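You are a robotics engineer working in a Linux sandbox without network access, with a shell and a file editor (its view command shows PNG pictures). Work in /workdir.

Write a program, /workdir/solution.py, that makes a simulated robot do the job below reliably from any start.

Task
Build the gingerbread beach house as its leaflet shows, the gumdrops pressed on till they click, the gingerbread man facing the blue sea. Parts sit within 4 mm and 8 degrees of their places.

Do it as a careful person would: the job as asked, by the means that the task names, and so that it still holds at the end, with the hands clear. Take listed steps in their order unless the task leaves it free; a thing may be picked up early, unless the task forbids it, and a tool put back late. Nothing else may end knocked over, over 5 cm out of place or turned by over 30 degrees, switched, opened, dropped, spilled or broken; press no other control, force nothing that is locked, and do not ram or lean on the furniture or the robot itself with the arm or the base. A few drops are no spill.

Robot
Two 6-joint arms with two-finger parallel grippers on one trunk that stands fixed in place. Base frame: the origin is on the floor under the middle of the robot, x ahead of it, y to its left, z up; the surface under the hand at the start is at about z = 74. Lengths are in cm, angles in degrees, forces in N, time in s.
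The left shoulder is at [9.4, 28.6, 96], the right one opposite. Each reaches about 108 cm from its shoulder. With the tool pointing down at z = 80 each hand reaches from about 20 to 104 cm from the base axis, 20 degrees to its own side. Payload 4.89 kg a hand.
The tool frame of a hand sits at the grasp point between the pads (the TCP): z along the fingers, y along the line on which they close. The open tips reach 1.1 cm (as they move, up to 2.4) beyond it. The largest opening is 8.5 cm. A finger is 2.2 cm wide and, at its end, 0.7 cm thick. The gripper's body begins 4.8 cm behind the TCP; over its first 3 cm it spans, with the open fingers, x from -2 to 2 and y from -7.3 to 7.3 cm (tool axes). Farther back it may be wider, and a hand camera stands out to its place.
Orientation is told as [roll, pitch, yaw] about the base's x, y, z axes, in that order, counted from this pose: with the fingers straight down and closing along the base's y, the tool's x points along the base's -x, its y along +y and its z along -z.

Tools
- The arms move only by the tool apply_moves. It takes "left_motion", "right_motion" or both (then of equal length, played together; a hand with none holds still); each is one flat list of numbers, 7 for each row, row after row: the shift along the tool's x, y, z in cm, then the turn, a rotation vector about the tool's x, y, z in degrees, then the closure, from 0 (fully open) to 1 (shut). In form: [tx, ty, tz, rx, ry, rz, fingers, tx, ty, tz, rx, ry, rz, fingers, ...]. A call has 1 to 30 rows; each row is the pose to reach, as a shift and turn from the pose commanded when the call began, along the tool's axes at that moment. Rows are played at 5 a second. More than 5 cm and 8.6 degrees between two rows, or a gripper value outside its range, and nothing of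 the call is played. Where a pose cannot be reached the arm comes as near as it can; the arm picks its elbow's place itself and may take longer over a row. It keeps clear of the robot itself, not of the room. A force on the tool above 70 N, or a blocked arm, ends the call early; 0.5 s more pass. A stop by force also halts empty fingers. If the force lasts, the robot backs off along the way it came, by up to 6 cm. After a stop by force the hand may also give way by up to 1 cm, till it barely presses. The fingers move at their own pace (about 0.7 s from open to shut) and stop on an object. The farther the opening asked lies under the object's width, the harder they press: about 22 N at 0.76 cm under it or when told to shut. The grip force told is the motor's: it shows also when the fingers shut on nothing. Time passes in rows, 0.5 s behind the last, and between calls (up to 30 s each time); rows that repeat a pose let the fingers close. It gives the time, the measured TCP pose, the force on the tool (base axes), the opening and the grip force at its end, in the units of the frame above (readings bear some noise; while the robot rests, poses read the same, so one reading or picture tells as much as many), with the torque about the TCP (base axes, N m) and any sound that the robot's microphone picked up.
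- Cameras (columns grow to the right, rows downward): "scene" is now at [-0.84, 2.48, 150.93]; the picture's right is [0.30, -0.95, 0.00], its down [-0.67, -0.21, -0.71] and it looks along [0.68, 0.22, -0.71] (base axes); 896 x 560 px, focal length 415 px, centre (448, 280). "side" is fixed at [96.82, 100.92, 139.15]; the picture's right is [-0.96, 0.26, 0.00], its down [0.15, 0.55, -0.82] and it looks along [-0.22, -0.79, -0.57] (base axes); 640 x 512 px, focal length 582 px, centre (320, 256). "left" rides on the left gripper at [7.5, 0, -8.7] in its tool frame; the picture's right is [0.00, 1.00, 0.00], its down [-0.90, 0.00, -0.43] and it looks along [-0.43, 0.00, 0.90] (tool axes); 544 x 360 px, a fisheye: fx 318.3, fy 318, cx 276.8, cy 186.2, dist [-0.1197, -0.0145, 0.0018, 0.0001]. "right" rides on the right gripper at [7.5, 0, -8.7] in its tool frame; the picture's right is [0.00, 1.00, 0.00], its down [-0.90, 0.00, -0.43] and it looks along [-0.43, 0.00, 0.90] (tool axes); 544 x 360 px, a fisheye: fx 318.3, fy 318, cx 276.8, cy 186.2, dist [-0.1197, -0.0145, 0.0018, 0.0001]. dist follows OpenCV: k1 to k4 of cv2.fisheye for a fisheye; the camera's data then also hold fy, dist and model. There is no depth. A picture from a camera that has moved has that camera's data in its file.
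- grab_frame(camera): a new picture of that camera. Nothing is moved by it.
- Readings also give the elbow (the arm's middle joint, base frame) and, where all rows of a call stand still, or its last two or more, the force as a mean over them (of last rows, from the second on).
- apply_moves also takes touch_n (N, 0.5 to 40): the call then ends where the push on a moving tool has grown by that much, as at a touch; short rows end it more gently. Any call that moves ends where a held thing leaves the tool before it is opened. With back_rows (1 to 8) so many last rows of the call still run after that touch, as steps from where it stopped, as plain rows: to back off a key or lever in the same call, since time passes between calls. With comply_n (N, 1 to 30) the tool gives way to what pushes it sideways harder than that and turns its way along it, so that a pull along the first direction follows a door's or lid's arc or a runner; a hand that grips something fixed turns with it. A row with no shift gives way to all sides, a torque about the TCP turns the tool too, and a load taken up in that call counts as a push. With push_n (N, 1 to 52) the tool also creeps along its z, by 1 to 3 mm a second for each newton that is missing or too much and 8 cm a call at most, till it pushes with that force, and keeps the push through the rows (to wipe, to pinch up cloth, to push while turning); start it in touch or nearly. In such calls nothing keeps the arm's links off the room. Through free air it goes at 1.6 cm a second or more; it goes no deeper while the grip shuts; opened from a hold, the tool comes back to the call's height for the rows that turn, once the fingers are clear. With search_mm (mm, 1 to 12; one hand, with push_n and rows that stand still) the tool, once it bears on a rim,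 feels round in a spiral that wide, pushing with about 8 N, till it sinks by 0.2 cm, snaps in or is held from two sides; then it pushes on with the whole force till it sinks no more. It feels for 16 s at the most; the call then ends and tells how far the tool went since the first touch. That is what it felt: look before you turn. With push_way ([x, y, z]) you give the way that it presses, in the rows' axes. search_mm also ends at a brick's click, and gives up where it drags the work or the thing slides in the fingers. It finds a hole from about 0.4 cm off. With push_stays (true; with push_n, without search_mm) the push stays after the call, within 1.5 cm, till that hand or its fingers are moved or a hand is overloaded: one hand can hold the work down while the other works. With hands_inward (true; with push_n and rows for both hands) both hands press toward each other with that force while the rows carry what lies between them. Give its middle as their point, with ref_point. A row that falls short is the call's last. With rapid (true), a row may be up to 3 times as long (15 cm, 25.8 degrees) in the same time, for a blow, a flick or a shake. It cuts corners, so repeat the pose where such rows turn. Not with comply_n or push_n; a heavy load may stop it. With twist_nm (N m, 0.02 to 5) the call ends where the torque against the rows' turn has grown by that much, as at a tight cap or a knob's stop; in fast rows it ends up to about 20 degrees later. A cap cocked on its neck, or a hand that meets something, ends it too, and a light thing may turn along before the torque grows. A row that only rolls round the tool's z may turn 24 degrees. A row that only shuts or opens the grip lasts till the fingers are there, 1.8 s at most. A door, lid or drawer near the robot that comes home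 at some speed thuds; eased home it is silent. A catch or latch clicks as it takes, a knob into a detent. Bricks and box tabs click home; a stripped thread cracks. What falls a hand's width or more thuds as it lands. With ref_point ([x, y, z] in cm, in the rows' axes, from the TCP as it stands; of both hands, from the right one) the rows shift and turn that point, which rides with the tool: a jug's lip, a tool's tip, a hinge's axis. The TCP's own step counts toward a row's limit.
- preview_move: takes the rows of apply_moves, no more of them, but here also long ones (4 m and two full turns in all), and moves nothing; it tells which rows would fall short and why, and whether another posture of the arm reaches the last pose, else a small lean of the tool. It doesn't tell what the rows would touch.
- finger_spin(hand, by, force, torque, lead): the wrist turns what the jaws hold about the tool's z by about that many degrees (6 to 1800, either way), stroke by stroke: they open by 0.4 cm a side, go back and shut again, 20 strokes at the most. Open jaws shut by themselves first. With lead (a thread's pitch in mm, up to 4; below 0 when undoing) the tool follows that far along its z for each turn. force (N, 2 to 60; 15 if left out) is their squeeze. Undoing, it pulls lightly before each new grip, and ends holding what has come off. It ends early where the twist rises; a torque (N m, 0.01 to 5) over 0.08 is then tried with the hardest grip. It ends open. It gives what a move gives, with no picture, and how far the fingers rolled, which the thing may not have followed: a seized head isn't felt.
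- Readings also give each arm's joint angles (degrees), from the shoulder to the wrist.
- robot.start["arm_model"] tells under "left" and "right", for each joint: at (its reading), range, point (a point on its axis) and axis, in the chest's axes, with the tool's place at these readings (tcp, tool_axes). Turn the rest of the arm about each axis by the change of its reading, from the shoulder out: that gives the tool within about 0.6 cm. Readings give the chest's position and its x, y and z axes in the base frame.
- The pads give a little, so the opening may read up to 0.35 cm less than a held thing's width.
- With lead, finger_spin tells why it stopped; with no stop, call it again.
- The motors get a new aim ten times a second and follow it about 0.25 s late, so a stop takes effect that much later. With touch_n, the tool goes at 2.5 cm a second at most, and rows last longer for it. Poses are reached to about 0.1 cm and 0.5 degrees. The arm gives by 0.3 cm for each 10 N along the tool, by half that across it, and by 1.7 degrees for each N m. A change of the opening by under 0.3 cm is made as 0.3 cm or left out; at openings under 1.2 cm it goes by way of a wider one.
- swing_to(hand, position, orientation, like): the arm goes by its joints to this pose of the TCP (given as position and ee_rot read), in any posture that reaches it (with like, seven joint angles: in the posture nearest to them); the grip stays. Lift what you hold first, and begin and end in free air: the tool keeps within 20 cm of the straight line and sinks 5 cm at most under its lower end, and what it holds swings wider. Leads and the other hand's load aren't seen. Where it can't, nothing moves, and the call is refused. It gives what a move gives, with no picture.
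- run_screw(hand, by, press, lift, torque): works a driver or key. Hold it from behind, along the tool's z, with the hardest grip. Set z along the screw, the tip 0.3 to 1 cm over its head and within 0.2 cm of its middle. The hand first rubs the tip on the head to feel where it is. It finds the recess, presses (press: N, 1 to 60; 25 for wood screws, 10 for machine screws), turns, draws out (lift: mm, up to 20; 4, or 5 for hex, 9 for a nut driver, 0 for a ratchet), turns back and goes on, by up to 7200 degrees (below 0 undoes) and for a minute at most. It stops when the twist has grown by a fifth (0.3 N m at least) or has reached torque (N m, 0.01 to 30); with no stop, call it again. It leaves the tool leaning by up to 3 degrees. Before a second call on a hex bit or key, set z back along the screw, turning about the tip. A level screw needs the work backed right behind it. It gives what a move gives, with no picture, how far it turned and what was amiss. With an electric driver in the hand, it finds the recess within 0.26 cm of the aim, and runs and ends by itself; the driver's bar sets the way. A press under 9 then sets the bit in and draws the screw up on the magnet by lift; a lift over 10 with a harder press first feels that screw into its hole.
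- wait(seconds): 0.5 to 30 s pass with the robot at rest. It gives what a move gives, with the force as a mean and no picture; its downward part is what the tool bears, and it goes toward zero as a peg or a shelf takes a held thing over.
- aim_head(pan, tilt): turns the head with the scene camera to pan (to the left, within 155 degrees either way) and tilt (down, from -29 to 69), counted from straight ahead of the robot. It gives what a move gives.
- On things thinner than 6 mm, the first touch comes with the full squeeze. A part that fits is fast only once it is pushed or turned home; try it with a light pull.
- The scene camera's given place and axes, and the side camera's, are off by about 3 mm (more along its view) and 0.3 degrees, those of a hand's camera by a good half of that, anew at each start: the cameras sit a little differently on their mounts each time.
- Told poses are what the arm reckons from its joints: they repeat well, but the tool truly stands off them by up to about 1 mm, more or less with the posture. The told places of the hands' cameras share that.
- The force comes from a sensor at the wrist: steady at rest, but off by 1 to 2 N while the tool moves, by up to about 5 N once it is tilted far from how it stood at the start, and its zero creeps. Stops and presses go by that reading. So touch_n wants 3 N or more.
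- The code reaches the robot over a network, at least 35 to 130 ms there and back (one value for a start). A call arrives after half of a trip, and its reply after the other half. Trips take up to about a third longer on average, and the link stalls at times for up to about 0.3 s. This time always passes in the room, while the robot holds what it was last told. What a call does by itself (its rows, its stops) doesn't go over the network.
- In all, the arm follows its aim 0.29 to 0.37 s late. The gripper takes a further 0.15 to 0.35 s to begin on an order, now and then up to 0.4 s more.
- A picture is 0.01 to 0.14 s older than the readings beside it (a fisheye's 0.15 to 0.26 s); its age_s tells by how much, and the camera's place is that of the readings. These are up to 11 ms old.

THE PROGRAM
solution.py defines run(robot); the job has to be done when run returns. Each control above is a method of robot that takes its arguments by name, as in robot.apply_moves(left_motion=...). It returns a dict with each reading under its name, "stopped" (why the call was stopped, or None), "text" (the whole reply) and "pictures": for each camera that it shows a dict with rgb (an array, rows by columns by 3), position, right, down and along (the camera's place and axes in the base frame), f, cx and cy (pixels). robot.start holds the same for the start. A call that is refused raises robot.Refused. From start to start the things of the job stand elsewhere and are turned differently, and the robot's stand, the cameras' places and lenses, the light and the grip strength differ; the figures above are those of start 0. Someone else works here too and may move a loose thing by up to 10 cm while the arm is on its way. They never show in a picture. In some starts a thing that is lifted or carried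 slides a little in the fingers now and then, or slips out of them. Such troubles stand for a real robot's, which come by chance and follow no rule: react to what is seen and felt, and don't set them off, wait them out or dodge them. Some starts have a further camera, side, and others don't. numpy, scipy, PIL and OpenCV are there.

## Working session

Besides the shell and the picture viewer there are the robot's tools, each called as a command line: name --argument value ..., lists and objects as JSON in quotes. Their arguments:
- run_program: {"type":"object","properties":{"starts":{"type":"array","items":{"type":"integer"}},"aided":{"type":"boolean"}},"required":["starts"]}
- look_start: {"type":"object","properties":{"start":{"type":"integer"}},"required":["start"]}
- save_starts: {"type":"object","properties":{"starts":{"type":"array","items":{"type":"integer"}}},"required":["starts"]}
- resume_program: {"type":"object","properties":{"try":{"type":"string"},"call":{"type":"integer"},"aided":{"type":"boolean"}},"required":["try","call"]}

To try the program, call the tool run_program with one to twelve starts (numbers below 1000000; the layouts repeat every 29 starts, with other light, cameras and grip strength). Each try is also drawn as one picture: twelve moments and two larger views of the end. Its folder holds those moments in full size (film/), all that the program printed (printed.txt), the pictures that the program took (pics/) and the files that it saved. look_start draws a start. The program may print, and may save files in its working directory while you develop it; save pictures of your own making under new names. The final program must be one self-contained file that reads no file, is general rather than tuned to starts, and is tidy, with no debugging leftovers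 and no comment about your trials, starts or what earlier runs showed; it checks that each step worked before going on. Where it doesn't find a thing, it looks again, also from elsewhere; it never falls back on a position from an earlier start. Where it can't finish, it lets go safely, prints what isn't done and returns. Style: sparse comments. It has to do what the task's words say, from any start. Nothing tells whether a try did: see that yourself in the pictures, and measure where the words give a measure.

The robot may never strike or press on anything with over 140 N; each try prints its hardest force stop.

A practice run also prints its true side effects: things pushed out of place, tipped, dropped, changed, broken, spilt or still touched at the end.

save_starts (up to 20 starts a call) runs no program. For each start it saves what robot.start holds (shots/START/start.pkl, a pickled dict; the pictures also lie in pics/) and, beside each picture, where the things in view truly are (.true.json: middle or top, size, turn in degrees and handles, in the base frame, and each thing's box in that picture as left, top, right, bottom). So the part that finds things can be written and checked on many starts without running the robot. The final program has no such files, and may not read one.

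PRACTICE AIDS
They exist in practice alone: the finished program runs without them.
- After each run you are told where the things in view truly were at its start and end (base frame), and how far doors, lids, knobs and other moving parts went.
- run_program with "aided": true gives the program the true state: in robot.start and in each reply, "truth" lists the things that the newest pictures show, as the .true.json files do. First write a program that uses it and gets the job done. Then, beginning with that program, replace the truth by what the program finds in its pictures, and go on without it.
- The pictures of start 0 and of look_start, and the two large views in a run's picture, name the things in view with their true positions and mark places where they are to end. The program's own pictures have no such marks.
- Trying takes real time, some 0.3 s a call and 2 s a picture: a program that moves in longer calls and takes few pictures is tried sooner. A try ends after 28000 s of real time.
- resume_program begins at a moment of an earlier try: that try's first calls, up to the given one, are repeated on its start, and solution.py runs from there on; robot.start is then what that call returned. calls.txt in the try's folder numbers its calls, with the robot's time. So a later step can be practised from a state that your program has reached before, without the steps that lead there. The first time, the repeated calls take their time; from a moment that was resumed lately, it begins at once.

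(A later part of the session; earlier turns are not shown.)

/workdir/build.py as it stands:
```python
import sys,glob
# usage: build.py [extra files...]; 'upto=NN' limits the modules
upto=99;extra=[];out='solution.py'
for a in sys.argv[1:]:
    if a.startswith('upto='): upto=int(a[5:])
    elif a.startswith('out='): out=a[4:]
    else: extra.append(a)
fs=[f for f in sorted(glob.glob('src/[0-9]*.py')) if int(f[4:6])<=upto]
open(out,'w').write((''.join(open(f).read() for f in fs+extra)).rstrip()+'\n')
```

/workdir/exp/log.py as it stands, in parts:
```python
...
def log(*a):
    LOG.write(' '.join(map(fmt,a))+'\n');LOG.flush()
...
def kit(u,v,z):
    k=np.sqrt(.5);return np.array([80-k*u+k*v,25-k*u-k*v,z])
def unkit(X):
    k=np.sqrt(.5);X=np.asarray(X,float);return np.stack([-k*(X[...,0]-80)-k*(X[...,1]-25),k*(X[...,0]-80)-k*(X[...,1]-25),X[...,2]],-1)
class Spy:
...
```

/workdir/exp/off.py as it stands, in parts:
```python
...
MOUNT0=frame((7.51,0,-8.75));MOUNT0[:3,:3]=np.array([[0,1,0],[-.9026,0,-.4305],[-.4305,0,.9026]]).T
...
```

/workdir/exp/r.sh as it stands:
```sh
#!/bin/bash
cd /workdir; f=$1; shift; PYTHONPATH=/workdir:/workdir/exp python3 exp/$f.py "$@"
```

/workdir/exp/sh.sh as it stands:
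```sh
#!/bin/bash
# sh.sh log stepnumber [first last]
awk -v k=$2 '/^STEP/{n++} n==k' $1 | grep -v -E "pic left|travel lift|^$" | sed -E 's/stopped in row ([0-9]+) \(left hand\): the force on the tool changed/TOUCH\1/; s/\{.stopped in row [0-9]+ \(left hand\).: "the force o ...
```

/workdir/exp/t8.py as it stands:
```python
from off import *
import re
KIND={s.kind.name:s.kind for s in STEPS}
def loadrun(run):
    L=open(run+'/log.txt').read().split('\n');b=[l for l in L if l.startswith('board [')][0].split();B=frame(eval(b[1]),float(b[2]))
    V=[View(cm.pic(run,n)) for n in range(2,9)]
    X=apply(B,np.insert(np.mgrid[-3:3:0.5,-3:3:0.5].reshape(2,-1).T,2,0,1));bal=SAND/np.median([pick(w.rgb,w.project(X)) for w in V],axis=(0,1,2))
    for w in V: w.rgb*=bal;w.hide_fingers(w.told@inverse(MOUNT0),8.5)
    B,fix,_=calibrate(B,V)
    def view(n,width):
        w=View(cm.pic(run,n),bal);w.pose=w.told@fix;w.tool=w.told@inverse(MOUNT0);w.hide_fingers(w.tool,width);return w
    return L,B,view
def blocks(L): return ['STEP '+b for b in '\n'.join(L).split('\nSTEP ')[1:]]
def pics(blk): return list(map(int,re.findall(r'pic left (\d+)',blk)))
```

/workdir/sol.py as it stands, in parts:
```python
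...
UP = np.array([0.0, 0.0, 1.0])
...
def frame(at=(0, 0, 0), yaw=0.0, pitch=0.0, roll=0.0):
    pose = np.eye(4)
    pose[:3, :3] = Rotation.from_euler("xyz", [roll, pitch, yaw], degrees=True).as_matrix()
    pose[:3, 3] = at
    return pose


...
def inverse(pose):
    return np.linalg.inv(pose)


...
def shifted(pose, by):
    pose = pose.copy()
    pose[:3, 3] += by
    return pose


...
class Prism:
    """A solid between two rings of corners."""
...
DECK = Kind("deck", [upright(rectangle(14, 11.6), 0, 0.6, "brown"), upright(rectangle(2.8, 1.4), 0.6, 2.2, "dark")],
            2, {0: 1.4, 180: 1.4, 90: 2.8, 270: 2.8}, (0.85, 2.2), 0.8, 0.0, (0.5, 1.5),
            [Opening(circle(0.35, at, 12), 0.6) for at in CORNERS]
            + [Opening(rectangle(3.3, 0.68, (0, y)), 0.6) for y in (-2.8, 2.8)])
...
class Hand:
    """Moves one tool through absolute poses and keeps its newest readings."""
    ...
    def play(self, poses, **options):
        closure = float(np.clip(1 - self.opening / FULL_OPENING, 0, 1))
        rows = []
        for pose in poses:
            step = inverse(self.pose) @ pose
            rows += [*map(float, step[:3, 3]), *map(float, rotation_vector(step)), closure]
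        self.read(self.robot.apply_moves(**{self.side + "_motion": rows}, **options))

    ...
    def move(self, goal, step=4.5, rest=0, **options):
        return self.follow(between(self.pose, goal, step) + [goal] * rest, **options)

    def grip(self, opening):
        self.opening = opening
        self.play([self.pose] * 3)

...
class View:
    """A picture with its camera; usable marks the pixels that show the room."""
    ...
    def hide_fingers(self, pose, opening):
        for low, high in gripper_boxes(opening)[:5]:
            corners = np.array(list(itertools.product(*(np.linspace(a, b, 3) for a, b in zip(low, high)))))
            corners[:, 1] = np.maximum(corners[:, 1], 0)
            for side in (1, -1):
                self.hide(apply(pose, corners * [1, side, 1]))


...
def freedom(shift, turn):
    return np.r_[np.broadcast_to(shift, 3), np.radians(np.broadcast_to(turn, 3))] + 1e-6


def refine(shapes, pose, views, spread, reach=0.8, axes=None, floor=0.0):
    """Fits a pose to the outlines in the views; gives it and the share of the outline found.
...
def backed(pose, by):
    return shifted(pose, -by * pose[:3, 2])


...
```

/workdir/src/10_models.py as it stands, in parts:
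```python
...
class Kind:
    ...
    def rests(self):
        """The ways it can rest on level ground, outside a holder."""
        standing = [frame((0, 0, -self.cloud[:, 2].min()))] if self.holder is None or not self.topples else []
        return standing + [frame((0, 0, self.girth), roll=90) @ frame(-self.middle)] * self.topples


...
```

View /workdir/v/a.png

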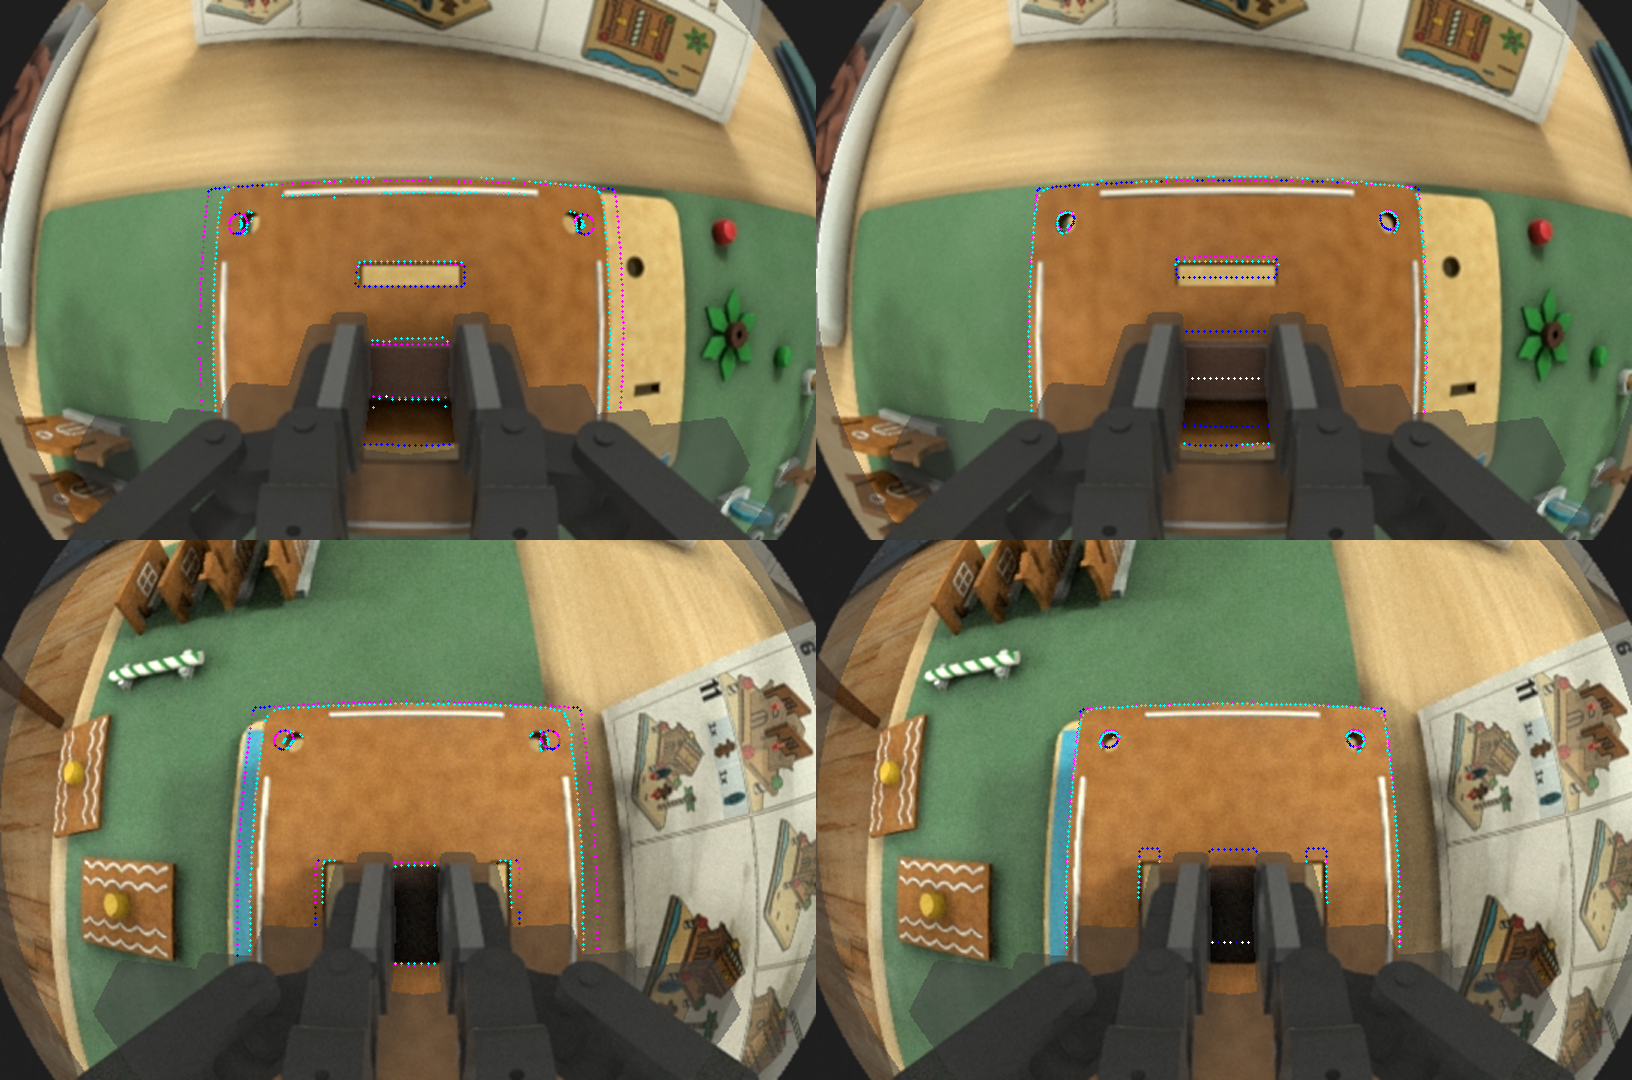

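```bash
cd /workdir && sed -i 's#PYTHONPATH=/workdir:/workdir/exp#PYTHONPATH=/workdir:/workdir/exp:$PYTHONPATH#' exp/r.sh && exp/r.sh t9
```

```text
[106.40244796  33.58587996  75.00628723]
0.7694476743844354 [0.01448769 0.01424175 0.04918049] [101.09063459  39.29637135  97.43608274] 318.3 [-0.1197 -0.0145  0.0018  0.0001] [99.48485204 38.4151793  86.00638753]
0.943806069171038 [-0.00539427  0.00090633 -0.01225003] [105.43032581  32.75633898  93.57709221] 318.3 [-0.1197 -0.0145  0.0018  0.0001] [103.92793663  31.89336567  82.13195904]
[ 89.77168373  22.62286403 100.42638442] 318.3 [-0.1197 -0.0145  0.0018  0.0001] [88.62594521 24.01315464 88.9919039 ] [-5.40165931  6.7972694  88.9919039 ] 0.189 runs/012_start145/pics/167_left.png
{"position": [44.84, 41.59, 115.85], "right": [0.0008, 1.0, -0.0003], "down": [0.9018, -0.0006, 0.4321], "along": [0.4321, -0.0006, -0.9018], "f": 318.3, "cx": 276.8, "cy": 186.2, "fy": 318.0, "dist": [-0.1197, -0.0145, 0.0018, 0.0001], "model": "fisheye", "age_s": 0.188}
```

View /workdir/v/a.png

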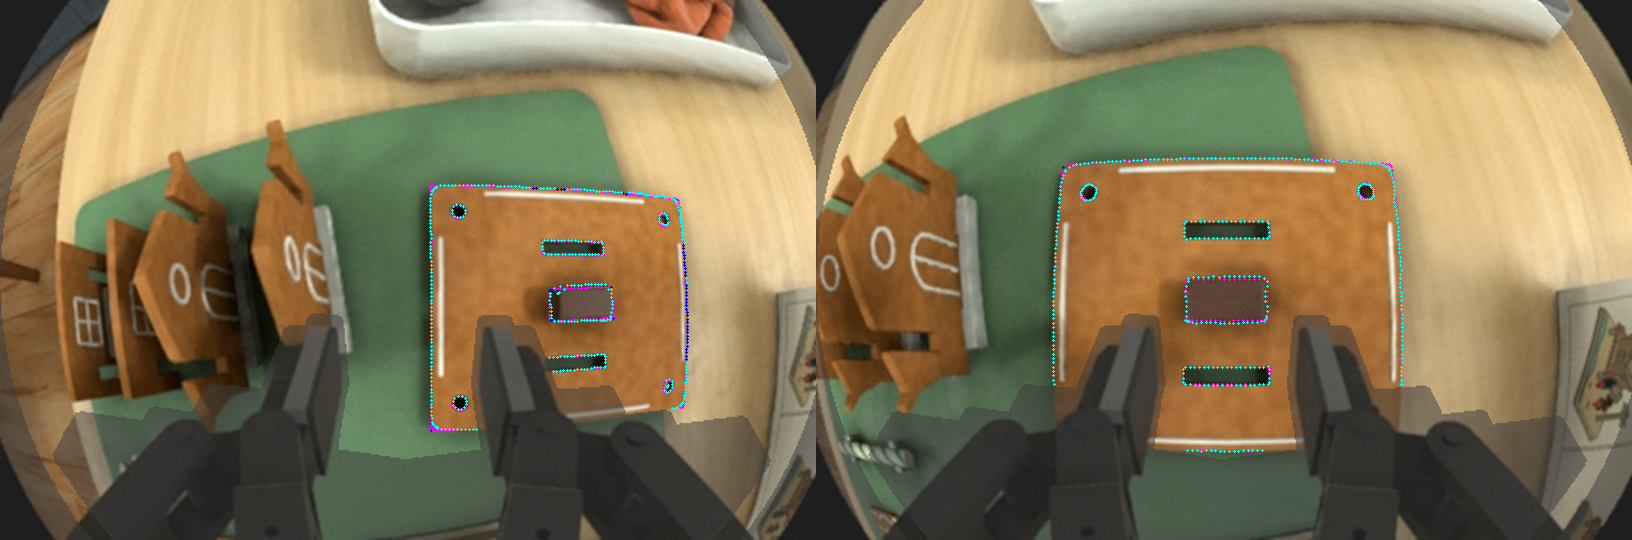

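```bash
cd /workdir && for s in 119 125 127 123; do echo == $s; exp/sh.sh runs/009_start$s/log.txt 5 6 14 230; done; echo; grep -E "^STEP|in hand" runs/012_start149/log.txt | grep -B1 "in hand" | grep -v '^--' | cut -c1-100; grep -n "DECK = " -A2 src_v1/10_models.py
```

```text
== 119
 #144 t236/399 6 {'touch_n': 5} [-25.92, 10.62, 78.43] F [0.1, 3.8, -0.7] w 2.59 0.1 
at grasp [-0.02, 0.03, -0.05]
 #145 t238/404 3 [-25.92, 10.64, 78.46] F [0.1, 4.09, -0.57] w 1.48 18.4 
 #147 t240/409 7 [-23.82, 10.58, 82.76] F [0.4, 3.7, -1.2] w 1.44 17.7 held [-0.83, -0.06, 2.47] y0 t0
 #149 t243/414 11 [-2.52, 9.35, 87.64] F [-0.17, 3.91, -1.24] w 1.44 17.4 held [-0.81, -0.03, 2.46] y0 t0
board again 0.0 [0.0, 0.0, 0.0]
 #151 t246/418 6 [-4.69, 9.43, 84.93] F [-0.2, 3.9, -1.0] w 1.44 17.5 held [-0.78, -0.04, 2.47] y0 t0
 #152 t247/419 2 [-4.76, 9.34, 84.94] F [0.1, 3.5, -1.2] w 1.44 17.2 held [-0.85, -0.07, 2.43] y0 t0
 #153 t248/423 12 {'touch_n': 4} [-4.67, 9.36, 84.89] F [0.1, 4.1, 0.9] w 1.44 17.5 TOUCH4 held [-0.87, -0.03, 2.48] y0 t0
== 125
 #145 t240/424 6 {'touch_n': 5} [-25.94, 10.54, 78.59] F [-0.2, 0.9, -0.9] w 2.6 0.1 
at grasp [-0.03, -0.04, -0.06]
 #146 t242/429 3 [-25.93, 10.54, 78.6] F [-0.3, 0.97, -0.81] w 1.4 26.0 
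 #148 t244/434 7 [-23.79, 10.48, 82.94] F [0.6, 1.0, -2.0] w 1.4 24.6 held [-0.93, -0.01, 2.5] y0 t0
 #150 t247/440 11 [-2.6, 9.43, 87.81] F [-0.05, 1.1, -1.91] w 1.4 25.2 held [-0.99, 0.04, 2.54] y0 t0
board again 0.0 [0.0, 0.0, 0.0]
 #152 t249/443 6 [-4.74, 9.4, 85.08] F [0.2, 0.6, -1.7] w 1.4 24.9 held [-0.93, 0.01, 2.55] y0 t0
 #153 t250/445 2 [-4.82, 9.31, 85.06] F [0.0, 1.2, -1.5] w 1.4 25.2 held [-0.92, 0.02, 2.53] y0 t0
 #154 t252/449 12 {'touch_n': 4} [-4.82, 9.33, 85.01] F [0.1, 1.0, -0.5] w 1.4 25.2 TOUCH3 held [-0.95, 0.01, 2.57] y0 t0
== 127
 #145 t252/450 6 {'touch_n': 5} [-29.41, 10.2, 78.23] F [-2.0, 0.2, 0.4] w 3.96 0.1 
at grasp [-0.0, 0.0, 0.07]
 #146 t255/457 3 [-29.4, 10.18, 78.34] F [-1.81, 0.27, 0.06] w 2.63 21.9 
 #148 t257/463 7 [-27.01, 9.97, 82.43] F [-1.7, 0.5, -1.0] w 2.63 21.4 held [-1.0, -0.05, 2.27] y90 t0
 #150 t264/475 30 [-5.44, -2.38, 89.83] F [1.0, -0.3, -1.4] w 2.63 21.4 held [-1.0, -0.07, 2.27] y89 t0
 #151 t268/482 17 [-5.59, 6.04, 87.35] F [-1.22, -1.01, -1.56] w 2.63 22.1 held [-1.04, -0.01, 2.26] y-270 t0
board again 0.38 [-0.02, -0.01, 0.0]
 #153 t270/486 6 [-5.56, 8.46, 84.88] F [-1.4, -1.1, -1.6] w 2.63 21.6 held [-0.96, 0.04, 2.24] y-270 t0
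 #154 t272/487 2 [-5.56, 8.45, 84.77] F [-1.1, -1.2, -1.8] w 2.63 21.4 held [-1.01, 0.03, 2.32] y-270 t0
== 123
 #146 t245/457 6 {'touch_n': 5} [-25.94, 10.59, 78.39] F [-1.6, -1.9, 1.2] w 2.56 0.0 
at grasp [-0.06, 0.07, -0.02]
 #147 t247/462 3 [-25.94, 10.58, 78.39] F [-1.35, -1.66, 0.98] w 1.32 26.3 
 #149 t249/467 7 [-23.81, 10.49, 82.78] F [-0.7, -2.1, 0.2] w 1.28 25.6 held [-0.84, -0.02, 2.36] y0 t0
 #151 t252/472 11 [-2.59, 9.23, 87.59] F [-1.21, -1.86, 0.05] w 1.28 25.7 held [-0.84, 0.09, 2.38] y0 t0
board again 0.0 [0.0, 0.0, 0.0]
 #153 t254/476 6 [-4.74, 9.28, 84.95] F [-1.2, -1.6, -0.3] w 1.28 25.1 held [-0.85, -0.03, 2.45] y0 t0
 #154 t255/478 2 [-4.7, 9.23, 84.84] F [-1.0, -1.2, 0.3] w 1.28 25.4 held [-0.87, -0.03, 2.42] y0 t0
 #155 t257/483 12 {'touch_n': 4} [-4.69, 9.24, 84.81] F [-0.8, -1.5, 1.4] w 1.28 25.7 TOUCH4 held [-0.9, 0.02, 2.36] y0 t0

STEP deck 5.67 [-27.58,13.95,74.95] [-155.8,38.0,0.0] [-135.06,38.04,-0.03]
in hand 0.78 [-0.35,0.06,1.37] [-0.25,-0.02,-0.14]
STEP roof 1.42 [-2.93,-9.51,74.96] [-0.04,-26.0,0.01] [5.5,0.31,-23.93]
in hand 0.75 [-0.2,-0.05,0.25] [0.25,-1.16,-0.19]
STEP roof 1.18 [-12.01,-15.93,74.91] [-37.58,20.0,-0.01] [44.96,-15.0,0.0]
in hand 0.91 [-0.23,-0.04,0.34] [0.24,-0.59,0.03]
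STEP palm top 0.14 [18.8,12.05,74.9] [-10.04,0.0,0.0] [-30.04,0.01,0.05]
in hand 0.61 [-0.23,0.05,0.33] [-0.06,-1.99,0.12]
121:DECK = Kind("deck", [upright(rectangle(14, 11.6), 0, 0.7, "brown"), upright(rectangle(2.8, 1.4), 0.7, 2.2, "dark")],
122-            2, {0: 1.4, 180: 1.4, 90: 2.8, 270: 2.8}, (0.9, 2.2), 0.8, 0.0, (0.5, 1.5),
123-            [Opening(circle(0.35, at, 12), 0.7) for at in CORNERS]
```

```bash
cd /workdir && for s in 119 125 127 123; do echo == $s; exp/sh.sh runs/009_start$s/log.txt 5 15 22 200; done; echo == 149;  awk '/^STEP green/{n++} n==1' runs/012_start149/log.txt | grep -v ' pic ' | cut -c1-130 | head -24
```

```text
== 119
 #154 t249/427 2 [-4.67, 9.35, 84.89] F [0.05, 4.09, 0.15] w 1.44 17.6 held [-0.86, -0.03, 2.48] y0 t0
short [-0.03, -0.0, 1.85] [0.05, 4.09, 0.15]
 #155 t266/498 3 {'push_n': 15, 'search_mm': 3} [-4.69, 9.65, 84.86] F [-0.1, 4.22, 6.47] w 1.44 17.4 {'the left tool went since the first touch': [0.2, -0.19, 0.01]} held [-0.88, -0.07, 2.44] y0 t0
searched [0.2, -0.2, 1.82] [-0.1, 4.22, 6.47] clock: 266.3
left_position: [90.14, 21.49, 84.86]
left_ee_ro 8, 0.0, 115.3, 90.5, 90.2, -19.4]
right_elbow: [-10.61, -35.4, 134.6]
left joints allow a turn about the tool's z of: [40.0, -300.0]
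== 125
 #155 t253/453 2 [-4.82, 9.33, 85.01] F [0.22, 1.13, -0.33] w 1.4 25.0 held [-0.95, 0.01, 2.57] y0 t0
short [0.0, 0.04, 1.84] [0.22, 1.13, -0.33]
 #156 t270/517 3 {'push_n': 15, 'search_mm': 3} [-4.87, 9.6, 85.0] F [0.3, 1.37, 6.05] w 1.4 24.5 {'the left tool went since the first touch': [0.2, -0.15, 0.02]} held [-1.0, 0.01, 2.53] y0 t0
searched [0.23, -0.11, 1.83] [0.3, 1.37, 6.05] clock: 270.0
left_position: [90.23, 21.66, 85.0]
left_ee_rot , 0.0, 115.5, 90.5, 90.0, -19.8]
right_elbow: [-10.6, -35.31, 134.51]
left joints allow a turn about the tool's z of: [40.0, -300.0]
== 127
 #155 t273/491 12 {'touch_n': 4} [-5.56, 8.46, 84.74] F [-1.3, -1.5, -0.2] w 2.63 21.6 TOUCH4 held [-0.99, 0.02, 2.29] y-270 t0
 #156 t274/495 2 [-5.56, 8.46, 84.74] F [-1.24, -1.24, -0.58] w 2.63 21.7 held [-0.99, 0.02, 2.29] y-270 t0
short [-0.02, -0.02, 1.82] [-1.24, -1.24, -0.58]
 #157 t292/561 3 {'push_n': 15, 'search_mm': 3} [-5.56, 8.73, 84.73] F [-1.19, -1.18, 6.03] w 2.63 21.9 {'the left tool went since the first touch': [0.16, -0.18, 0.01]} held [-0.99, 0.02, 2.29] y-270
searched [0.17, -0.21, 1.81] [-1.19, -1.18, 6.03] clock: 291.5
left_position: [90.1, 22.76, 84.73]
left_ee_rot .4, 90.5, 90.0, -19.8]
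right_elbow: [-10.61, -35.28, 134.58]
== 123
 #156 t258/487 2 [-4.69, 9.24, 84.81] F [-0.97, -1.58, 1.41] w 1.28 25.1 held [-0.9, 0.02, 2.36] y0 t0
short [-0.05, -0.02, 1.82] [-0.97, -1.58, 1.41]
 #157 t275/550 3 {'push_n': 15, 'search_mm': 3} [-4.89, 9.26, 84.82] F [-0.93, -2.01, 7.53] w 1.28 25.5 {'the left tool went since the first touch': [0.12, 0.15, 0.02]} held [-0.85, -0.01, 2.41] y0 t0
searched [0.11, 0.11, 1.83] [-0.93, -2.01, 7.53] clock: 275.1
left_position: [90.01, 21.91, 84.82]
left_ee_ro 115.4, 90.6, 90.0, -19.9]
right_elbow: [-10.58, -35.29, 134.6]
left joints allow a turn about the tool's z of: [40.0, -300.0]
== 149
STEP green gumdrop 0.68 [14.39,-15.6,74.96] [-45.12,-14.0,0.0] [-0.04,-14.0,0.0]
  #160 t289/471 14  [6.46,-16.9,84.02] F [0.2,0.6,0.0] w 3.48 0.0   
  #162 t291/473 5  [14.36,-16.99,81.93] F [0.1,0.0,-0.2] w 3.48 0.0   
relook 0.86 0.88 0.78 [-0.01,-0.03,-0.03] [0.0,0.0,0.0]
  #164 t292/474 3  [14.45,-16.44,79.83] F [-0.2,0.5,-0.3] w 3.0 0.0   
  #165 t294/476 6 t5 [14.39,-15.93,77.82] F [0.4,0.3,0.4] w 3.0 0.1   
at grasp [-0.02,-0.02,0.0]
  #166 t297/478 3  [14.39,-15.93,77.81] F [0.2,0.6,0.4] w 1.66 9.7   
  #167 t298/480 4  [14.44,-16.76,81.75] F [0.1,0.4,-0.6] w 1.66 10.0   
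  #168 t301/483 12  [-10.6,12.89,88.66] F [0.2,-0.1,0.3] w 1.66 9.5   
  #170 t304/486 7 t6 [-11.01,13.63,85.4] F [-0.2,0.8,0.1] w 1.66 9.4   
  #171 t305/489 4 t4 [-11.09,13.48,84.89] F [-0.7,0.1,0.7] w 1.66 9.6 TOUCH4  
short (0, 0) 1.62 [0.0,0.07]
  #172 t308/496 16 t4 [-11.09,13.65,84.85] F [-0.5,0.4,0.9] w 1.66 9.7 TOUCH9  
short (0.13, 0) 1.58 [0.11,-0.05]
  #173 t310/502 15 t4 [-10.94,13.41,84.86] F [-0.4,0.0,1.2] w 1.66 9.9 TOUCH9  
short (-0.13, 0) 1.59 [-0.16,0.01]
  #174 t312/507 15 t4 [-11.21,13.53,84.82] F [-0.7,0.2,0.9] w 1.66 9.8 TOUCH8  
short [0.07,0.12] 1.55 [0.11,0.12]
  #175 t315/513 15 t4 [-10.92,13.63,84.84] F [-0.2,0.3,1.0] w 1.66 9.8 TOUCH8  
short [-0.07,-0.12] 1.57 [-0.02,-0.16]
  #176 t317/518 15 t4 [-11.09,13.34,84.82] F [-0.9,0.0,1.3] w 1.66 9.8 TOUCH8  
short [-0.07,0.12] 1.55 [-0.11,0.17]
  #177 t319/524 15 t4 [-11.06,13.68,84.77] F [-0.1,0.0,1.4] w 1.66 10.2 TOUCH8  
```

```bash
cd /workdir && for s in 145 146 147 148 149 151 152; do echo "== $s $(awk '/^STEP deck/{f=1} /^STEP green/{f=0} f' runs/012_start$s/log.txt | grep -A1 'at grasp' | tail -1 | cut -c1-90) max $(awk '/^STEP deck/{f=1} /^STEP green/{f=0} f' runs/012_start$s/log.txt | grep -oE ' w [0-9.]+ [0-9.]+' | awk '$2>0.5{if($3>m)m=$3}END{print m}') $(grep 'in hand' runs/012_start$s/log.txt | head -1) $(grep -c HEARD runs/012_start$s/log.txt)"; done; grep HEARD runs/012_start14[68]/log.txt | cut -c1-200; ls runs/012_start146; grep -n "" runs/012_start146/calls.txt | sed -n 136,142p | cut -c1-200; grep -A3 "at grasp" runs/012_start146/log.txt | tail -5 | cut -c1-160
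```

```text
== 145   #138 t246/414 3  [-23.99,12.47,78.49] F [0.6,-0.8,-0.2] w 2.6 22.6    max 23.3 in hand 0.52 [-0.23,0.01,1.15] [-0.17,-0.35,-0.05] 0
== 146   #136 t242/406 3  [-25.96,10.51,78.39] F [1.3,1.1,0.2] w 1.32 24.7    max 24.7 in hand 0.25 [-0.12,0.0,0.12] [0.04,0.6,-0.19] 0
== 147   #136 t252/412 3  [-24.37,12.16,78.42] F [-0.7,-0.5,-0.1] w 2.59 21.5    max 21.5 in hand 0.65 [-0.35,0.01,1.17] [-0.13,-0.18,-0.03] 0
== 148   #138 t252/414 3  [-25.91,10.51,78.56] F [-1.6,-0.1,2.0] w 1.37 31.3    max 31.4 in hand 0.44 [-0.27,0.32,1.26] [-1.77,1.06,-0.48] 0
== 149   #144 t260/427 3  [-26.84,13.58,78.58] F [-1.8,-0.1,0.6] w 1.48 17.9    max 18.3 in hand 0.78 [-0.35,0.06,1.37] [-0.25,-0.02,-0.14] 4
== 151   #138 t241/404 3  [-31.01,5.56,78.61] F [-0.3,-0.5,1.3] w 1.52 19.1    max 19.6 in hand 0.76 [-0.21,-0.03,1.06] [0.09,-0.04,-0.01] 2
== 152   #140 t258/425 3  [-25.8,10.68,78.55] F [-0.7,1.8,0.2] w 1.49 19.8    max 19.8 in hand 0.77 [-0.25,-0.05,1.27] [0.09,-0.13,0.0] 0
calls.txt
film
film.png
log.txt
pics
printed.txt
solution.py
136:136 242.4 s apply_moves
137:137 243.8 s apply_moves
138:138 246.6 s apply_moves
139:139 246.7 s grab_frame
140:140 249.1 s apply_moves
141:141 250.6 s apply_moves
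142:142 252.1 s apply_moves
--
at grasp [-0.02,-0.01,0.03]
  #136 t242/406 3  [-25.96,10.51,78.39] F [1.3,1.1,0.2] w 1.32 24.7   
  #137 t244/408 4  [-23.78,10.49,81.54] F [1.6,0.6,-1.1] w 1.28 23.4   held [-0.85,0.0,2.43] y0 t0
  #138 t247/411 10  [-2.6,9.23,88.6] F [1.0,1.0,-1.0] w 1.28 22.7   held [-0.87,-0.05,2.38] y0 t0
```

```bash
cd /workdir && for s in 149; do grep -E -A1 "^STEP|at grasp" runs/012_start$s/log.txt | grep -E "^STEP|  #.* 3  " | paste - - | sed -E 's/STEP ([a-z ]+) .* F .* w /\1 /' ; done | tr '\n' ';'; echo; for s in 145 146 147 148 151 152; do grep -E -A1 "at grasp" runs/012_start$s/log.txt | grep -E "  #.* 3  " | sed -E 's/.* w //' | head -6| tr -s ' ' | tr '\n' ';'; echo; done; grep -E "^STEP|^short|^placed|^pressed|^in hand|^relook|^board again|SETBACK" runs/012_start149/log.txt | awk '/^STEP/{printf "\n%s %s:",$2,$3;next} /^short/{n=split($0,a," ");printf " s%s",a[n-1];next} /^relook/{printf " R%s/%s/%s",$2,$3,$4;next} /^board again/{printf " B%s",$3;next} {printf " | %s",$0}'
```

```text
stilt 1.41 12.4   ;stilt 1.41 14.7   ;stilt 1.41 20.6   ;stilt 1.41 20.6   ;deck 1.48 17.9   ;green gumdrop 1.66 9.7   ;green gumdrop 1.66 10.2   ;red gumdrop 1.66 9.5   ;green gumdrop 1.59 7.8   ;red gumdrop 1.66 10.1   ;gable 0.55 19.3   ;gable 0.55 18.8   ;wall 0.55 19.1   ;wall 0.55 19.7   ;roof 1.59 12.3   ;roof 1.59 12.5   ;ridge 0.89 7.5   ;palm trunk 1.11 12.2   ;palm top 1.63 9.1   ;gingerbread man 0.52 18.9   ;surfboard 0.55 19.5   ;
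1.4 22.7 ;1.4 22.7 ;1.4 22.2 ;1.4 22.3 ;2.6 22.6 ;
1.4 29.8 ;1.4 29.7 ;1.4 29.8 ;1.4 30.1 ;1.32 24.7 ;
1.41 23.7 ;1.41 22.9 ;1.41 23.2 ;1.37 22.9 ;2.59 21.5 ;1.63 10.6 ;
1.39 40.1 ;1.39 39.2 ;1.39 40.2 ;1.39 39.6 ;1.37 31.3 ;
1.4 14.0 ;1.4 14.5 ;1.4 21.6 ;1.4 21.6 ;1.52 19.1 ;1.65 10.9 ;
1.39 22.8 ;1.39 23.2 ;1.39 23.4 ;1.39 22.6 ;1.49 19.8 ;1.65 10.2 ;

stilt 0.48: R0.93/0.94/0.8 B0.99 s-0.16 | placed 0.91 [0.0,-0.02,-0.03] [0.37,0.32,0.0]
stilt 0.05: R0.93/0.92/0.82 B0.91 s0.85 | pressed -0.08  | placed 0.86 [0.0,0.06,-0.17] [0.05,0.59,0.0]
stilt 0.03: R0.93/0.94/0.84 B0.81 s0.84 | pressed -0.07  | placed 0.85 [0.0,-0.03,-0.02] [-0.1,1.08,0.0]
stilt 0.07: R0.93/0.93/0.86 B0.91 s-0.12 | placed 0.88 [0.03,0.0,-0.08] [-0.23,0.64,0.0]
deck 5.67: R0.8/0.91/0.61 | in hand 0.78 [-0.35,0.06,1.37] [-0.25,-0.02,-0.14] B0.0 s0.45 | pressed 1.48  | placed 0.52 [0.42,0.15,0.48] [2.21,2.07,-0.04]
green gumdrop: R0.86/0.88/0.78 s1.62 s1.58 s1.59 s1.55 s1.57 s1.55 s1.5 s1.5 s1.49 s1.46 s1.45 s1.43 s1.43 s1.39 s1.4 s0.63 s0.58 | SETBACK the green gumdrop did not go into its place s-0.25
green gumdrop: R0.88/0.89/0.78 s0.12 | pressed 0.01 snap | placed 0.8 [-0.04,0.01,0.1] [0.06,0.1,0.0]
red gumdrop: R0.9/0.88/0.81 s0.2 | pressed -0.05 snap | placed 0.91 [-0.02,0.0,0.06] [-1.05,0.08,-0.01]
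green gumdrop: R0.92/0.92/0.83 s0.2 | pressed -0.04 snap | placed 0.84 [-0.11,0.01,0.06] [-0.33,0.35,0.0]
red gumdrop: R0.94/0.91/0.89 s0.17 | pressed -0.05 snap | placed 0.91 [0.01,0.0,0.12] [-0.68,0.05,0.0]
gable 0.87: R0.86/0.87/0.78 s-0.11 | placed 0.88 [0.13,-0.03,-0.05] [-0.14,-0.03,-0.12]
gable 1.48: R0.82/0.84/0.82 s-0.06 | placed 0.81 [-0.01,-0.11,-0.06] [-1.39,0.06,-0.51]
wall 1.44: R0.87/0.88/0.87 s-0.05 | placed 0.56 [-0.03,-0.24,0.2] [-0.26,0.41,-0.06]
wall 0.63: R0.91/0.89/0.9 s-0.03 | placed 0.57 [-0.06,0.01,-0.16] [-0.14,-0.93,-0.67]
roof 1.42: R0.82/0.82/0.61 | in hand 0.75 [-0.2,-0.05,0.25] [0.25,-1.16,-0.19] s-0.1 | placed 0.76 [0.13,-0.14,0.0] [0.27,0.07,-2.12]
roof 1.18: R0.87/0.91/0.68 | in hand 0.91 [-0.23,-0.04,0.34] [0.24,-0.59,0.03] s-0.13 | placed 0.85 [0.03,0.0,0.03] [-0.87,-0.81,0.68]
ridge 0.65: R0.83/0.87/0.69 s0.04 | placed 0.84 [0.06,0.01,0.06] [0.35,0.0,-0.42]
palm trunk: R0.75/0.78/0.72 B0.55 s-0.08 | placed 0.83 [-0.04,-0.02,-0.02] [0.08,-0.24,0.0]
palm top: R0.68/0.7/0.61 | in hand 0.61 [-0.23,0.05,0.33] [-0.06,-1.99,0.12] s-0.4 | pressed -0.39  | placed 0.71 [0.03,-0.06,0.09] [-0.4,0.02,1.89]
gingerbread man: R0.8/0.87/0.67 B0.27 s-0.16 | placed 0.8 [-0.02,-0.05,-0.17] [-0.52,-0.27,1.08]
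surfboard 2.44: R0.89/0.94/0.78 B0.5 s0.0 | placed 0.9 [0.01,0.03,-0.07] [0.1,-0.84,0.23]
```

```bash
cd /workdir && for s in 119 123 125 127; do echo -n "$s: "; grep -E -A1 "^STEP|at grasp" runs/009_start$s/log.txt | grep -E "^STEP|  #.* 3  " | sed -E 's/STEP ([a-z ]+) .*/\1/; s/.* w ([0-9.]+ [0-9.]+).*/\1;/' | tr '\n' ' '; echo; done; ls runs/009_start125; cat runs/009_start12[35]/printed.txt | head; grep -n "" runs/012_start149/calls.txt | sed -n 142,145p
```

```text
119: stilt 1.4 13.4; stilt 1.4 13.5; stilt 1.4 13.5; stilt 1.4 13.2; deck 1.48 18.4; green gumdrop 1.63 6.4; red gumdrop 1.68 5.8; green gumdrop 1.63 6.8; red gumdrop 1.63 6.7; gable 0.48 20.0; gable 0.55 20.6; wall 0.55 21.6; wall 0.53 20.6; roof 1.6 12.7; roof 1.6 13.5; ridge 0.0 0.1; palm trunk 1.12 11.3; palm top 1.63 8.1; gingerbread man 0.55 21.8; surfboard 0.55 21.4; 
123: stilt 1.4 33.1; stilt 1.4 32.0; stilt 1.4 32.9; stilt 1.4 32.3; deck 1.32 26.3; green gumdrop 1.64 13.7; red gumdrop 1.68 14.4; green gumdrop 1.68 13.4; red gumdrop 1.64 8.5; gable 0.52 34.1; gable 0.44 33.0; wall 0.48 34.0; wall 0.48 34.5; roof 1.0 0.1; roof 1.44 18.9; ridge 0.88 28.0; palm trunk 1.12 20.0; palm top 1.64 16.1; 
125: stilt 1.4 19.4; stilt 1.4 19.8; stilt 1.4 19.5; stilt 1.4 19.8; deck 1.4 26.0; green gumdrop 1.64 8.1; red gumdrop 1.68 8.6; green gumdrop 1.64 6.5; red gumdrop 1.68 8.1; gable 0.48 30.2; gable 0.48 29.4; wall 0.52 30.7; wall 0.52 30.4; roof 1.56 17.7; roof 1.52 18.1; ridge 0.0 0.2; palm trunk 1.12 16.3; palm top 1.68 12.0; gingerbread man 0.52 30.8; surfboard 0.56 31.4; 
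127: stilt 1.41 25.3; stilt 1.41 25.7; stilt 1.41 26.0; stilt 1.41 25.2; deck 2.63 21.9; green gumdrop 1.59 9.8; red gumdrop 1.59 8.2; green gumdrop 1.59 6.9; red gumdrop 1.66 10.4; gable 0.48 34.8; gable 0.48 33.8; wall 0.41 33.8; wall 0.37 33.2; roof 1.55 22.6; roof 1.55 23.7; ridge 0.89 27.3; palm trunk 1.07 18.5; palm top 1.63 13.4; gingerbread man 0.41 33.0; surfboard 0.52 34.0; 
calls.txt
film
film.png
log.txt
pics
printed.txt
solution.py
the hand was stopped on its way
142:142 256.2 s apply_moves
143:143 258.4 s apply_moves
144:144 260.1 s apply_moves
145:145 261.6 s apply_moves
```

```bash
cd /workdir && sed -i 's/\] \* self.topples/] * int(self.topples)/' src/10_models.py && cat > exp/g2.py <<'EOF'
def run(robot):
    robot=Spy(robot);h=Hand(robot,'left');log.watch='deck';P=h.pose.copy();h.opening=2.6
    snap=lambda: robot.grab_frame(camera='left')
    snap()
    for ask in (1.4,1.3,1.2,1.1,1.0):
        log('ask',ask);h.grip(ask);h.move(shifted(P,.7*UP),step=.4,rest=2);snap();h.move(P,step=.3,rest=2);h.grip(2.6);snap()
    h.move(backed(P,6),step=2,rest=2);snap()
EOF
python3 build.py upto=40 exp/log.py exp/g2.py; awk '/^STEP deck/{f=1} f' runs/012_start148/log.txt | head -10 | cut -c1-120
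```

```text
STEP deck 5.53 [-26.72,10.46,74.99] [-134.91,38.02,0.01] [-134.87,37.95,-0.05]
  #132 t244/404 22  [-22.95,2.45,85.26] F [-1.2,-0.4,1.8] w 3.55 0.1   
  #133 pic left 49
  #134 t246/406 5  [-22.95,10.56,82.16] F [-1.3,0.3,2.0] w 3.55 0.0   
  #135 pic left 50
relook 0.81 0.92 0.58 [0.01,-0.02,0.08] [0.03,0.03,0.14]
  #136 t248/409 3  [-24.24,10.39,80.56] F [-1.7,-0.3,2.2] w 2.64 0.1   
  #137 t250/410 7 t5 [-25.92,10.49,78.54] F [-1.6,0.1,1.3] w 2.64 0.0   
at grasp [-0.03,-0.02,-0.02]
  #138 t252/414 3  [-25.91,10.51,78.56] F [-1.6,-0.1,2.0] w 1.37 31.3   
```

resume_program --try "012_start148" --call 137 --aided true

```text
start 148: the program ran to its end; ended at 289 s after 33 calls; force stops 0; side effects: none; picture: runs/013_start148/film.png
truly, at the start (base frame, cm): candy stilt middle [59.9, 22.8, 77.9], turned -135.0 degrees; candy stilt middle [56.5, 19.4, 77.9], turned -135.0 degrees; candy stilt middle [53.1, 16.1, 77.9], turned -135.0 degrees; candy stilt middle [49.7, 12.7, 77.9], turned -135.0 degrees; gingerbread deck middle [106.3, 36.5, 76.0], turned -135.0 degrees; gingerbread gable middle [100.5, 44.5, 79.8], turned -135.0 degrees; gingerbread wall middle [94.0, 51.0, 77.6], turned -135.0 degrees; gingerbread roof middle [81.9, 40.3, 75.8], turned -135.0 degrees; gingerbread gable middle [97.2, 47.7, 79.8], turned -135.0 degrees; gingerbread wall middle [90.7, 54.2, 77.6], turned -135.0 degrees; gingerbread roof middle [75.4, 33.8, 75.8], turned -135.0 degrees; ridge candy middle [87.1, 45.5, 76.2], turned -135.0 degrees; palm trunk middle [61.3, 3.0, 81.6], turned -135.0 degrees; palm top middle [68.0, 9.8, 75.6], turned -135.0 degrees; cookie surfboard middle [62.6, 15.9, 78.6], turned -135.0 degrees; gingerbread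 man middle [56.4, 9.8, 78.3], turned -135.0 degrees
truly, at the end (base frame, cm): candy stilt middle [83.3, 21.5, 78.3], turned -120.0 degrees; candy stilt middle [91.3, 29.6, 78.3], turned -135.0 degrees; candy stilt middle [89.6, 15.1, 78.3], turned -135.0 degrees; candy stilt middle [97.7, 23.2, 78.3], turned -120.0 degrees; gingerbread deck middle [106.4, 36.5, 76.0], turned -135.0 degrees; gingerbread gable middle [100.5, 44.5, 79.8], turned -135.0 degrees; gingerbread wall middle [94.0, 51.0, 77.6], turned -135.0 degrees; gingerbread roof middle [81.9, 40.3, 75.8], turned -135.0 degrees; gingerbread gable middle [97.2, 47.7, 79.8], turned -135.0 degrees; gingerbread wall middle [90.7, 54.2, 77.6], turned -135.0 degrees; gingerbread roof middle [75.4, 33.8, 75.8], turned -135.0 degrees; ridge candy middle [87.1, 45.5, 76.2], turned -135.0 degrees; palm trunk middle [61.3, 3.0, 81.6], turned -135.0 degrees; palm top middle [68.0, 9.8, 75.6], turned -135.0 degrees; cookie surfboard middle [62.6, 15.9, 78.6], turned -135.0 degrees; gingerbread man middle [56.4, 9.8, 78.3], turned -135.0 degrees
```

```bash
cd /workdir && cat runs/013_start148/log.txt | grep -v " pic " | cut -c1-120; cat > exp/t9.py <<'EOF'
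from t8 import *
import copy
def scaled(shapes,S):
    out=[]
    for s in shapes:
        if isinstance(s,Prism): out.append(Prism(s.rings[0]*S,s.rings[1]*S,s.colour))
        else: o=copy.copy(s);o.ring=s.ring*S;out.append(o)
    return out
if __name__=='__main__':
  L,B,view=loadrun('runs/012_start148');w0=view(50,3.5);fix=inverse(w0.told)@w0.pose;bal=np.median(w0.rgb/np.maximum(w0.shot['rgb'],1),axis=(0,1))
  T0=frame((106.35,36.5,74.97),-135)
  for n in range(1,13):
    v=View(cm.pic(sys.argv[1],n),bal);v.pose=v.told@fix;v.hide_fingers(v.told@inverse(MOUNT0),2.6)
    T=shifted(T0,.7*UP*(n%2==0 and n<12));r=[]
    for sc in np.arange(.9,1.02,.01):
        Q,sh=refine(scaled(DECK.shapes,[1,sc,1]),T,[v],freedom((.2,.2,.01),(.1,.1,1)),.3);r.append((round(sh,2),round(sc,2)))
    print(n,max(r),[a for a,b in r])
EOF
exp/r.sh t9 runs/013_start148 | sed 's/np.float64//g'
```

```text
ask 1.4
  #2 t252/6 3  [-25.92,10.51,78.56] F [-1.7,0.2,1.9] w 1.51 9.1   held [-0.89,0.04,2.56] y0 t0
  #3 t254/9 4  [-25.93,10.49,79.26] F [-1.6,0.0,0.5] w 1.51 9.0   held [-0.88,0.03,2.56] y-1 t1
  #5 t255/13 5  [-25.92,10.51,78.57] F [-1.0,0.1,1.5] w 1.51 8.8   held [-0.9,0.04,2.56] y0 t0
  #6 t257/16 3  [-25.89,10.51,78.56] F [-1.2,0.1,2.0] w 2.59 0.0   held [-0.86,0.02,2.57] y0 t0
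ask 1.3
  #8 t259/22 3  [-25.89,10.51,78.55] F [-1.4,0.1,1.9] w 1.51 9.6   held [-0.86,0.02,2.57] y0 t0
  #9 t260/24 4  [-25.95,10.55,79.23] F [-1.3,0.1,0.5] w 1.51 9.7   held [-0.95,-0.02,2.6] y0 t0
  #11 t262/28 5  [-25.89,10.49,78.57] F [-2.0,-0.2,2.0] w 1.51 9.8   held [-0.86,0.04,2.58] y0 t0
  #12 t264/31 3  [-25.89,10.49,78.57] F [-1.8,-0.1,2.0] w 2.59 0.0   held [-0.87,0.04,2.58] y0 t0
ask 1.2
  #14 t266/35 3  [-25.89,10.49,78.57] F [-1.9,-0.1,2.1] w 1.51 17.0   held [-0.87,0.04,2.58] y0 t0
  #15 t267/37 4  [-25.89,10.49,79.22] F [-1.4,-0.1,0.6] w 1.51 16.9   held [-0.9,0.04,2.62] y0 t0
  #17 t269/40 5  [-25.96,10.56,78.58] F [-2.0,-0.1,2.0] w 1.51 17.6   held [-0.93,-0.03,2.55] y0 t0
  #18 t271/45 3  [-25.96,10.57,78.59] F [-1.9,-0.1,1.7] w 2.64 0.1   held [-0.93,-0.04,2.56] y0 t0
ask 1.1
  #20 t274/51 3  [-25.96,10.57,78.59] F [-2.0,-0.1,1.7] w 1.49 20.3   held [-0.93,-0.04,2.56] y0 t0
  #21 t276/54 4  [-26.01,10.45,79.12] F [-1.7,0.2,0.7] w 1.49 20.2   held [-0.87,0.02,2.52] y0 t0
  #23 t278/57 4  [-25.82,10.54,78.57] F [-1.4,-0.1,1.2] w 1.49 20.4   held [-0.92,-0.01,2.54] y0 t0
  #24 t279/60 3  [-25.82,10.54,78.57] F [-1.4,0.1,1.8] w 2.64 0.0   held [-0.87,0.07,2.58] y0 t0
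ask 1.0
  #26 t282/67 3  [-25.81,10.54,78.57] F [-1.5,0.1,2.1] w 1.44 21.6   held [-0.91,0.0,2.55] y0 t0
  #27 t284/69 4  [-25.94,10.53,79.22] F [-1.6,-0.4,1.1] w 1.44 21.2   held [-0.93,0.0,2.59] y0 t0
  #29 t286/72 5  [-25.97,10.5,78.59] F [-1.4,0.0,1.6] w 1.44 20.9   held [-0.94,0.03,2.55] y0 t0
  #30 t287/75 3  [-25.96,10.51,78.59] F [-1.4,0.0,1.9] w 2.59 0.0   held [-0.95,0.04,2.55] y0 t0
  #32 t289/78 5  [-22.21,10.44,83.29] F [-1.6,0.0,1.4] w 2.59 0.1   held [-0.87,0.08,8.57] y0 t0
1 ((0.95), (1.0)) [(0.73), (0.71), (0.75), (0.69), (0.72), (0.78), (0.78), (0.78), (0.81), (0.91), (0.95), (0.88)]
2 ((0.92), (0.96)) [(0.68), (0.8), (0.82), (0.75), (0.82), (0.9), (0.92), (0.87), (0.68), (0.66), (0.62), (0.6)]
3 ((0.95), (1.0)) [(0.74), (0.69), (0.77), (0.71), (0.68), (0.71), (0.79), (0.8), (0.77), (0.9), (0.95), (0.9)]
4 ((0.91), (0.96)) [(0.72), (0.8), (0.81), (0.75), (0.88), (0.91), (0.91), (0.79), (0.66), (0.61), (0.6), (0.59)]
5 ((0.95), (1.0)) [(0.73), (0.7), (0.76), (0.69), (0.74), (0.72), (0.78), (0.79), (0.79), (0.9), (0.95), (0.91)]
6 ((0.92), (0.94)) [(0.81), (0.82), (0.78), (0.88), (0.92), (0.88), (0.69), (0.65), (0.62), (0.62), (0.42), (0.41)]
7 ((0.95), (1.0)) [(0.73), (0.71), (0.75), (0.69), (0.77), (0.71), (0.79), (0.78), (0.76), (0.89), (0.95), (0.9)]
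8 ((0.91), (0.93)) [(0.81), (0.82), (0.89), (0.91), (0.88), (0.67), (0.63), (0.61), (0.61), (0.57), (0.4), (0.38)]
9 ((0.96), (1.0)) [(0.68), (0.75), (0.76), (0.68), (0.75), (0.73), (0.8), (0.8), (0.85), (0.92), (0.96), (0.88)]
10 ((0.93), (0.91)) [(0.9), (0.93), (0.89), (0.76), (0.66), (0.64), (0.63), (0.43), (0.43), (0.41), (0.39), (0.38)]
11 ((0.94), (0.97)) [(0.8), (0.71), (0.7), (0.79), (0.81), (0.78), (0.88), (0.94), (0.93), (0.82), (0.68), (0.63)]
12 ((0.9), (0.98)) [(0.59), (0.57), (0.62), (0.67), (0.68), (0.63), (0.76), (0.88), (0.9), (0.8), (0.63), (0.57)]
```

```bash
cd /workdir && grep "^board \[" runs/012_start148/log.txt && cat > exp/g2.py <<'EOF'
def run(robot):
    robot=Spy(robot);h=Hand(robot,'left');log.watch='deck';P=h.pose.copy();h.opening=2.6
    def deck(): return [t for t in robot.truth if 'deck' in t['name']][0]
    h.grip(1.25);d=deck();C=np.array(d['centre'])
    seat=shifted(P,np.array([90.52,22.36,80.9])-[106.35,36.5,76.0])
    h.move(shifted(P,10*UP),step=2);h.move(shifted(seat,5*UP),rest=2)
    U=kit(1,0,0)-kit(0,0,0);V=kit(0,1,0)-kit(0,0,0)
    for a,b in ((0,0),(.1,0),(.2,0),(.3,0),(0,.1),(0,.2),(0,-.2),(0,-.3)):
        log('offset',a,b);S=shifted(seat,a*U+b*V)
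        h.move(shifted(S,2.4*UP),step=.5,rest=1);h.move(shifted(S,-.4*UP),step=.2,touch_n=4);log('short',h.pose[2,3]-seat[2,3],np.array(deck()['centre']))
        h.grip(1.9);h.play([h.pose]*3);d=deck();log('after',unkit(d['centre'])-[-5.55,9.32,80.8],d['tilt'])
        h.grip(2.6);up=d['centre'][2]-80.8
        G=shifted(S,up*UP) if up>.5 else seat
        h.move(G,step=.4,rest=2,touch_n=5);h.grip(1.25);h.move(shifted(G,(2.6-up)*UP),step=.4,rest=1)
    for t in robot.truth:
        if 'stilt' in t['name']: log(unkit(t['centre'])-[-5.55,9.32,0],t['tilt'])
EOF
python3 build.py upto=40 exp/log.py exp/g2.py
```

```text
board [90.48,22.34,76.49] -134.84 [0.28,0.0,0.16] 0.99
```

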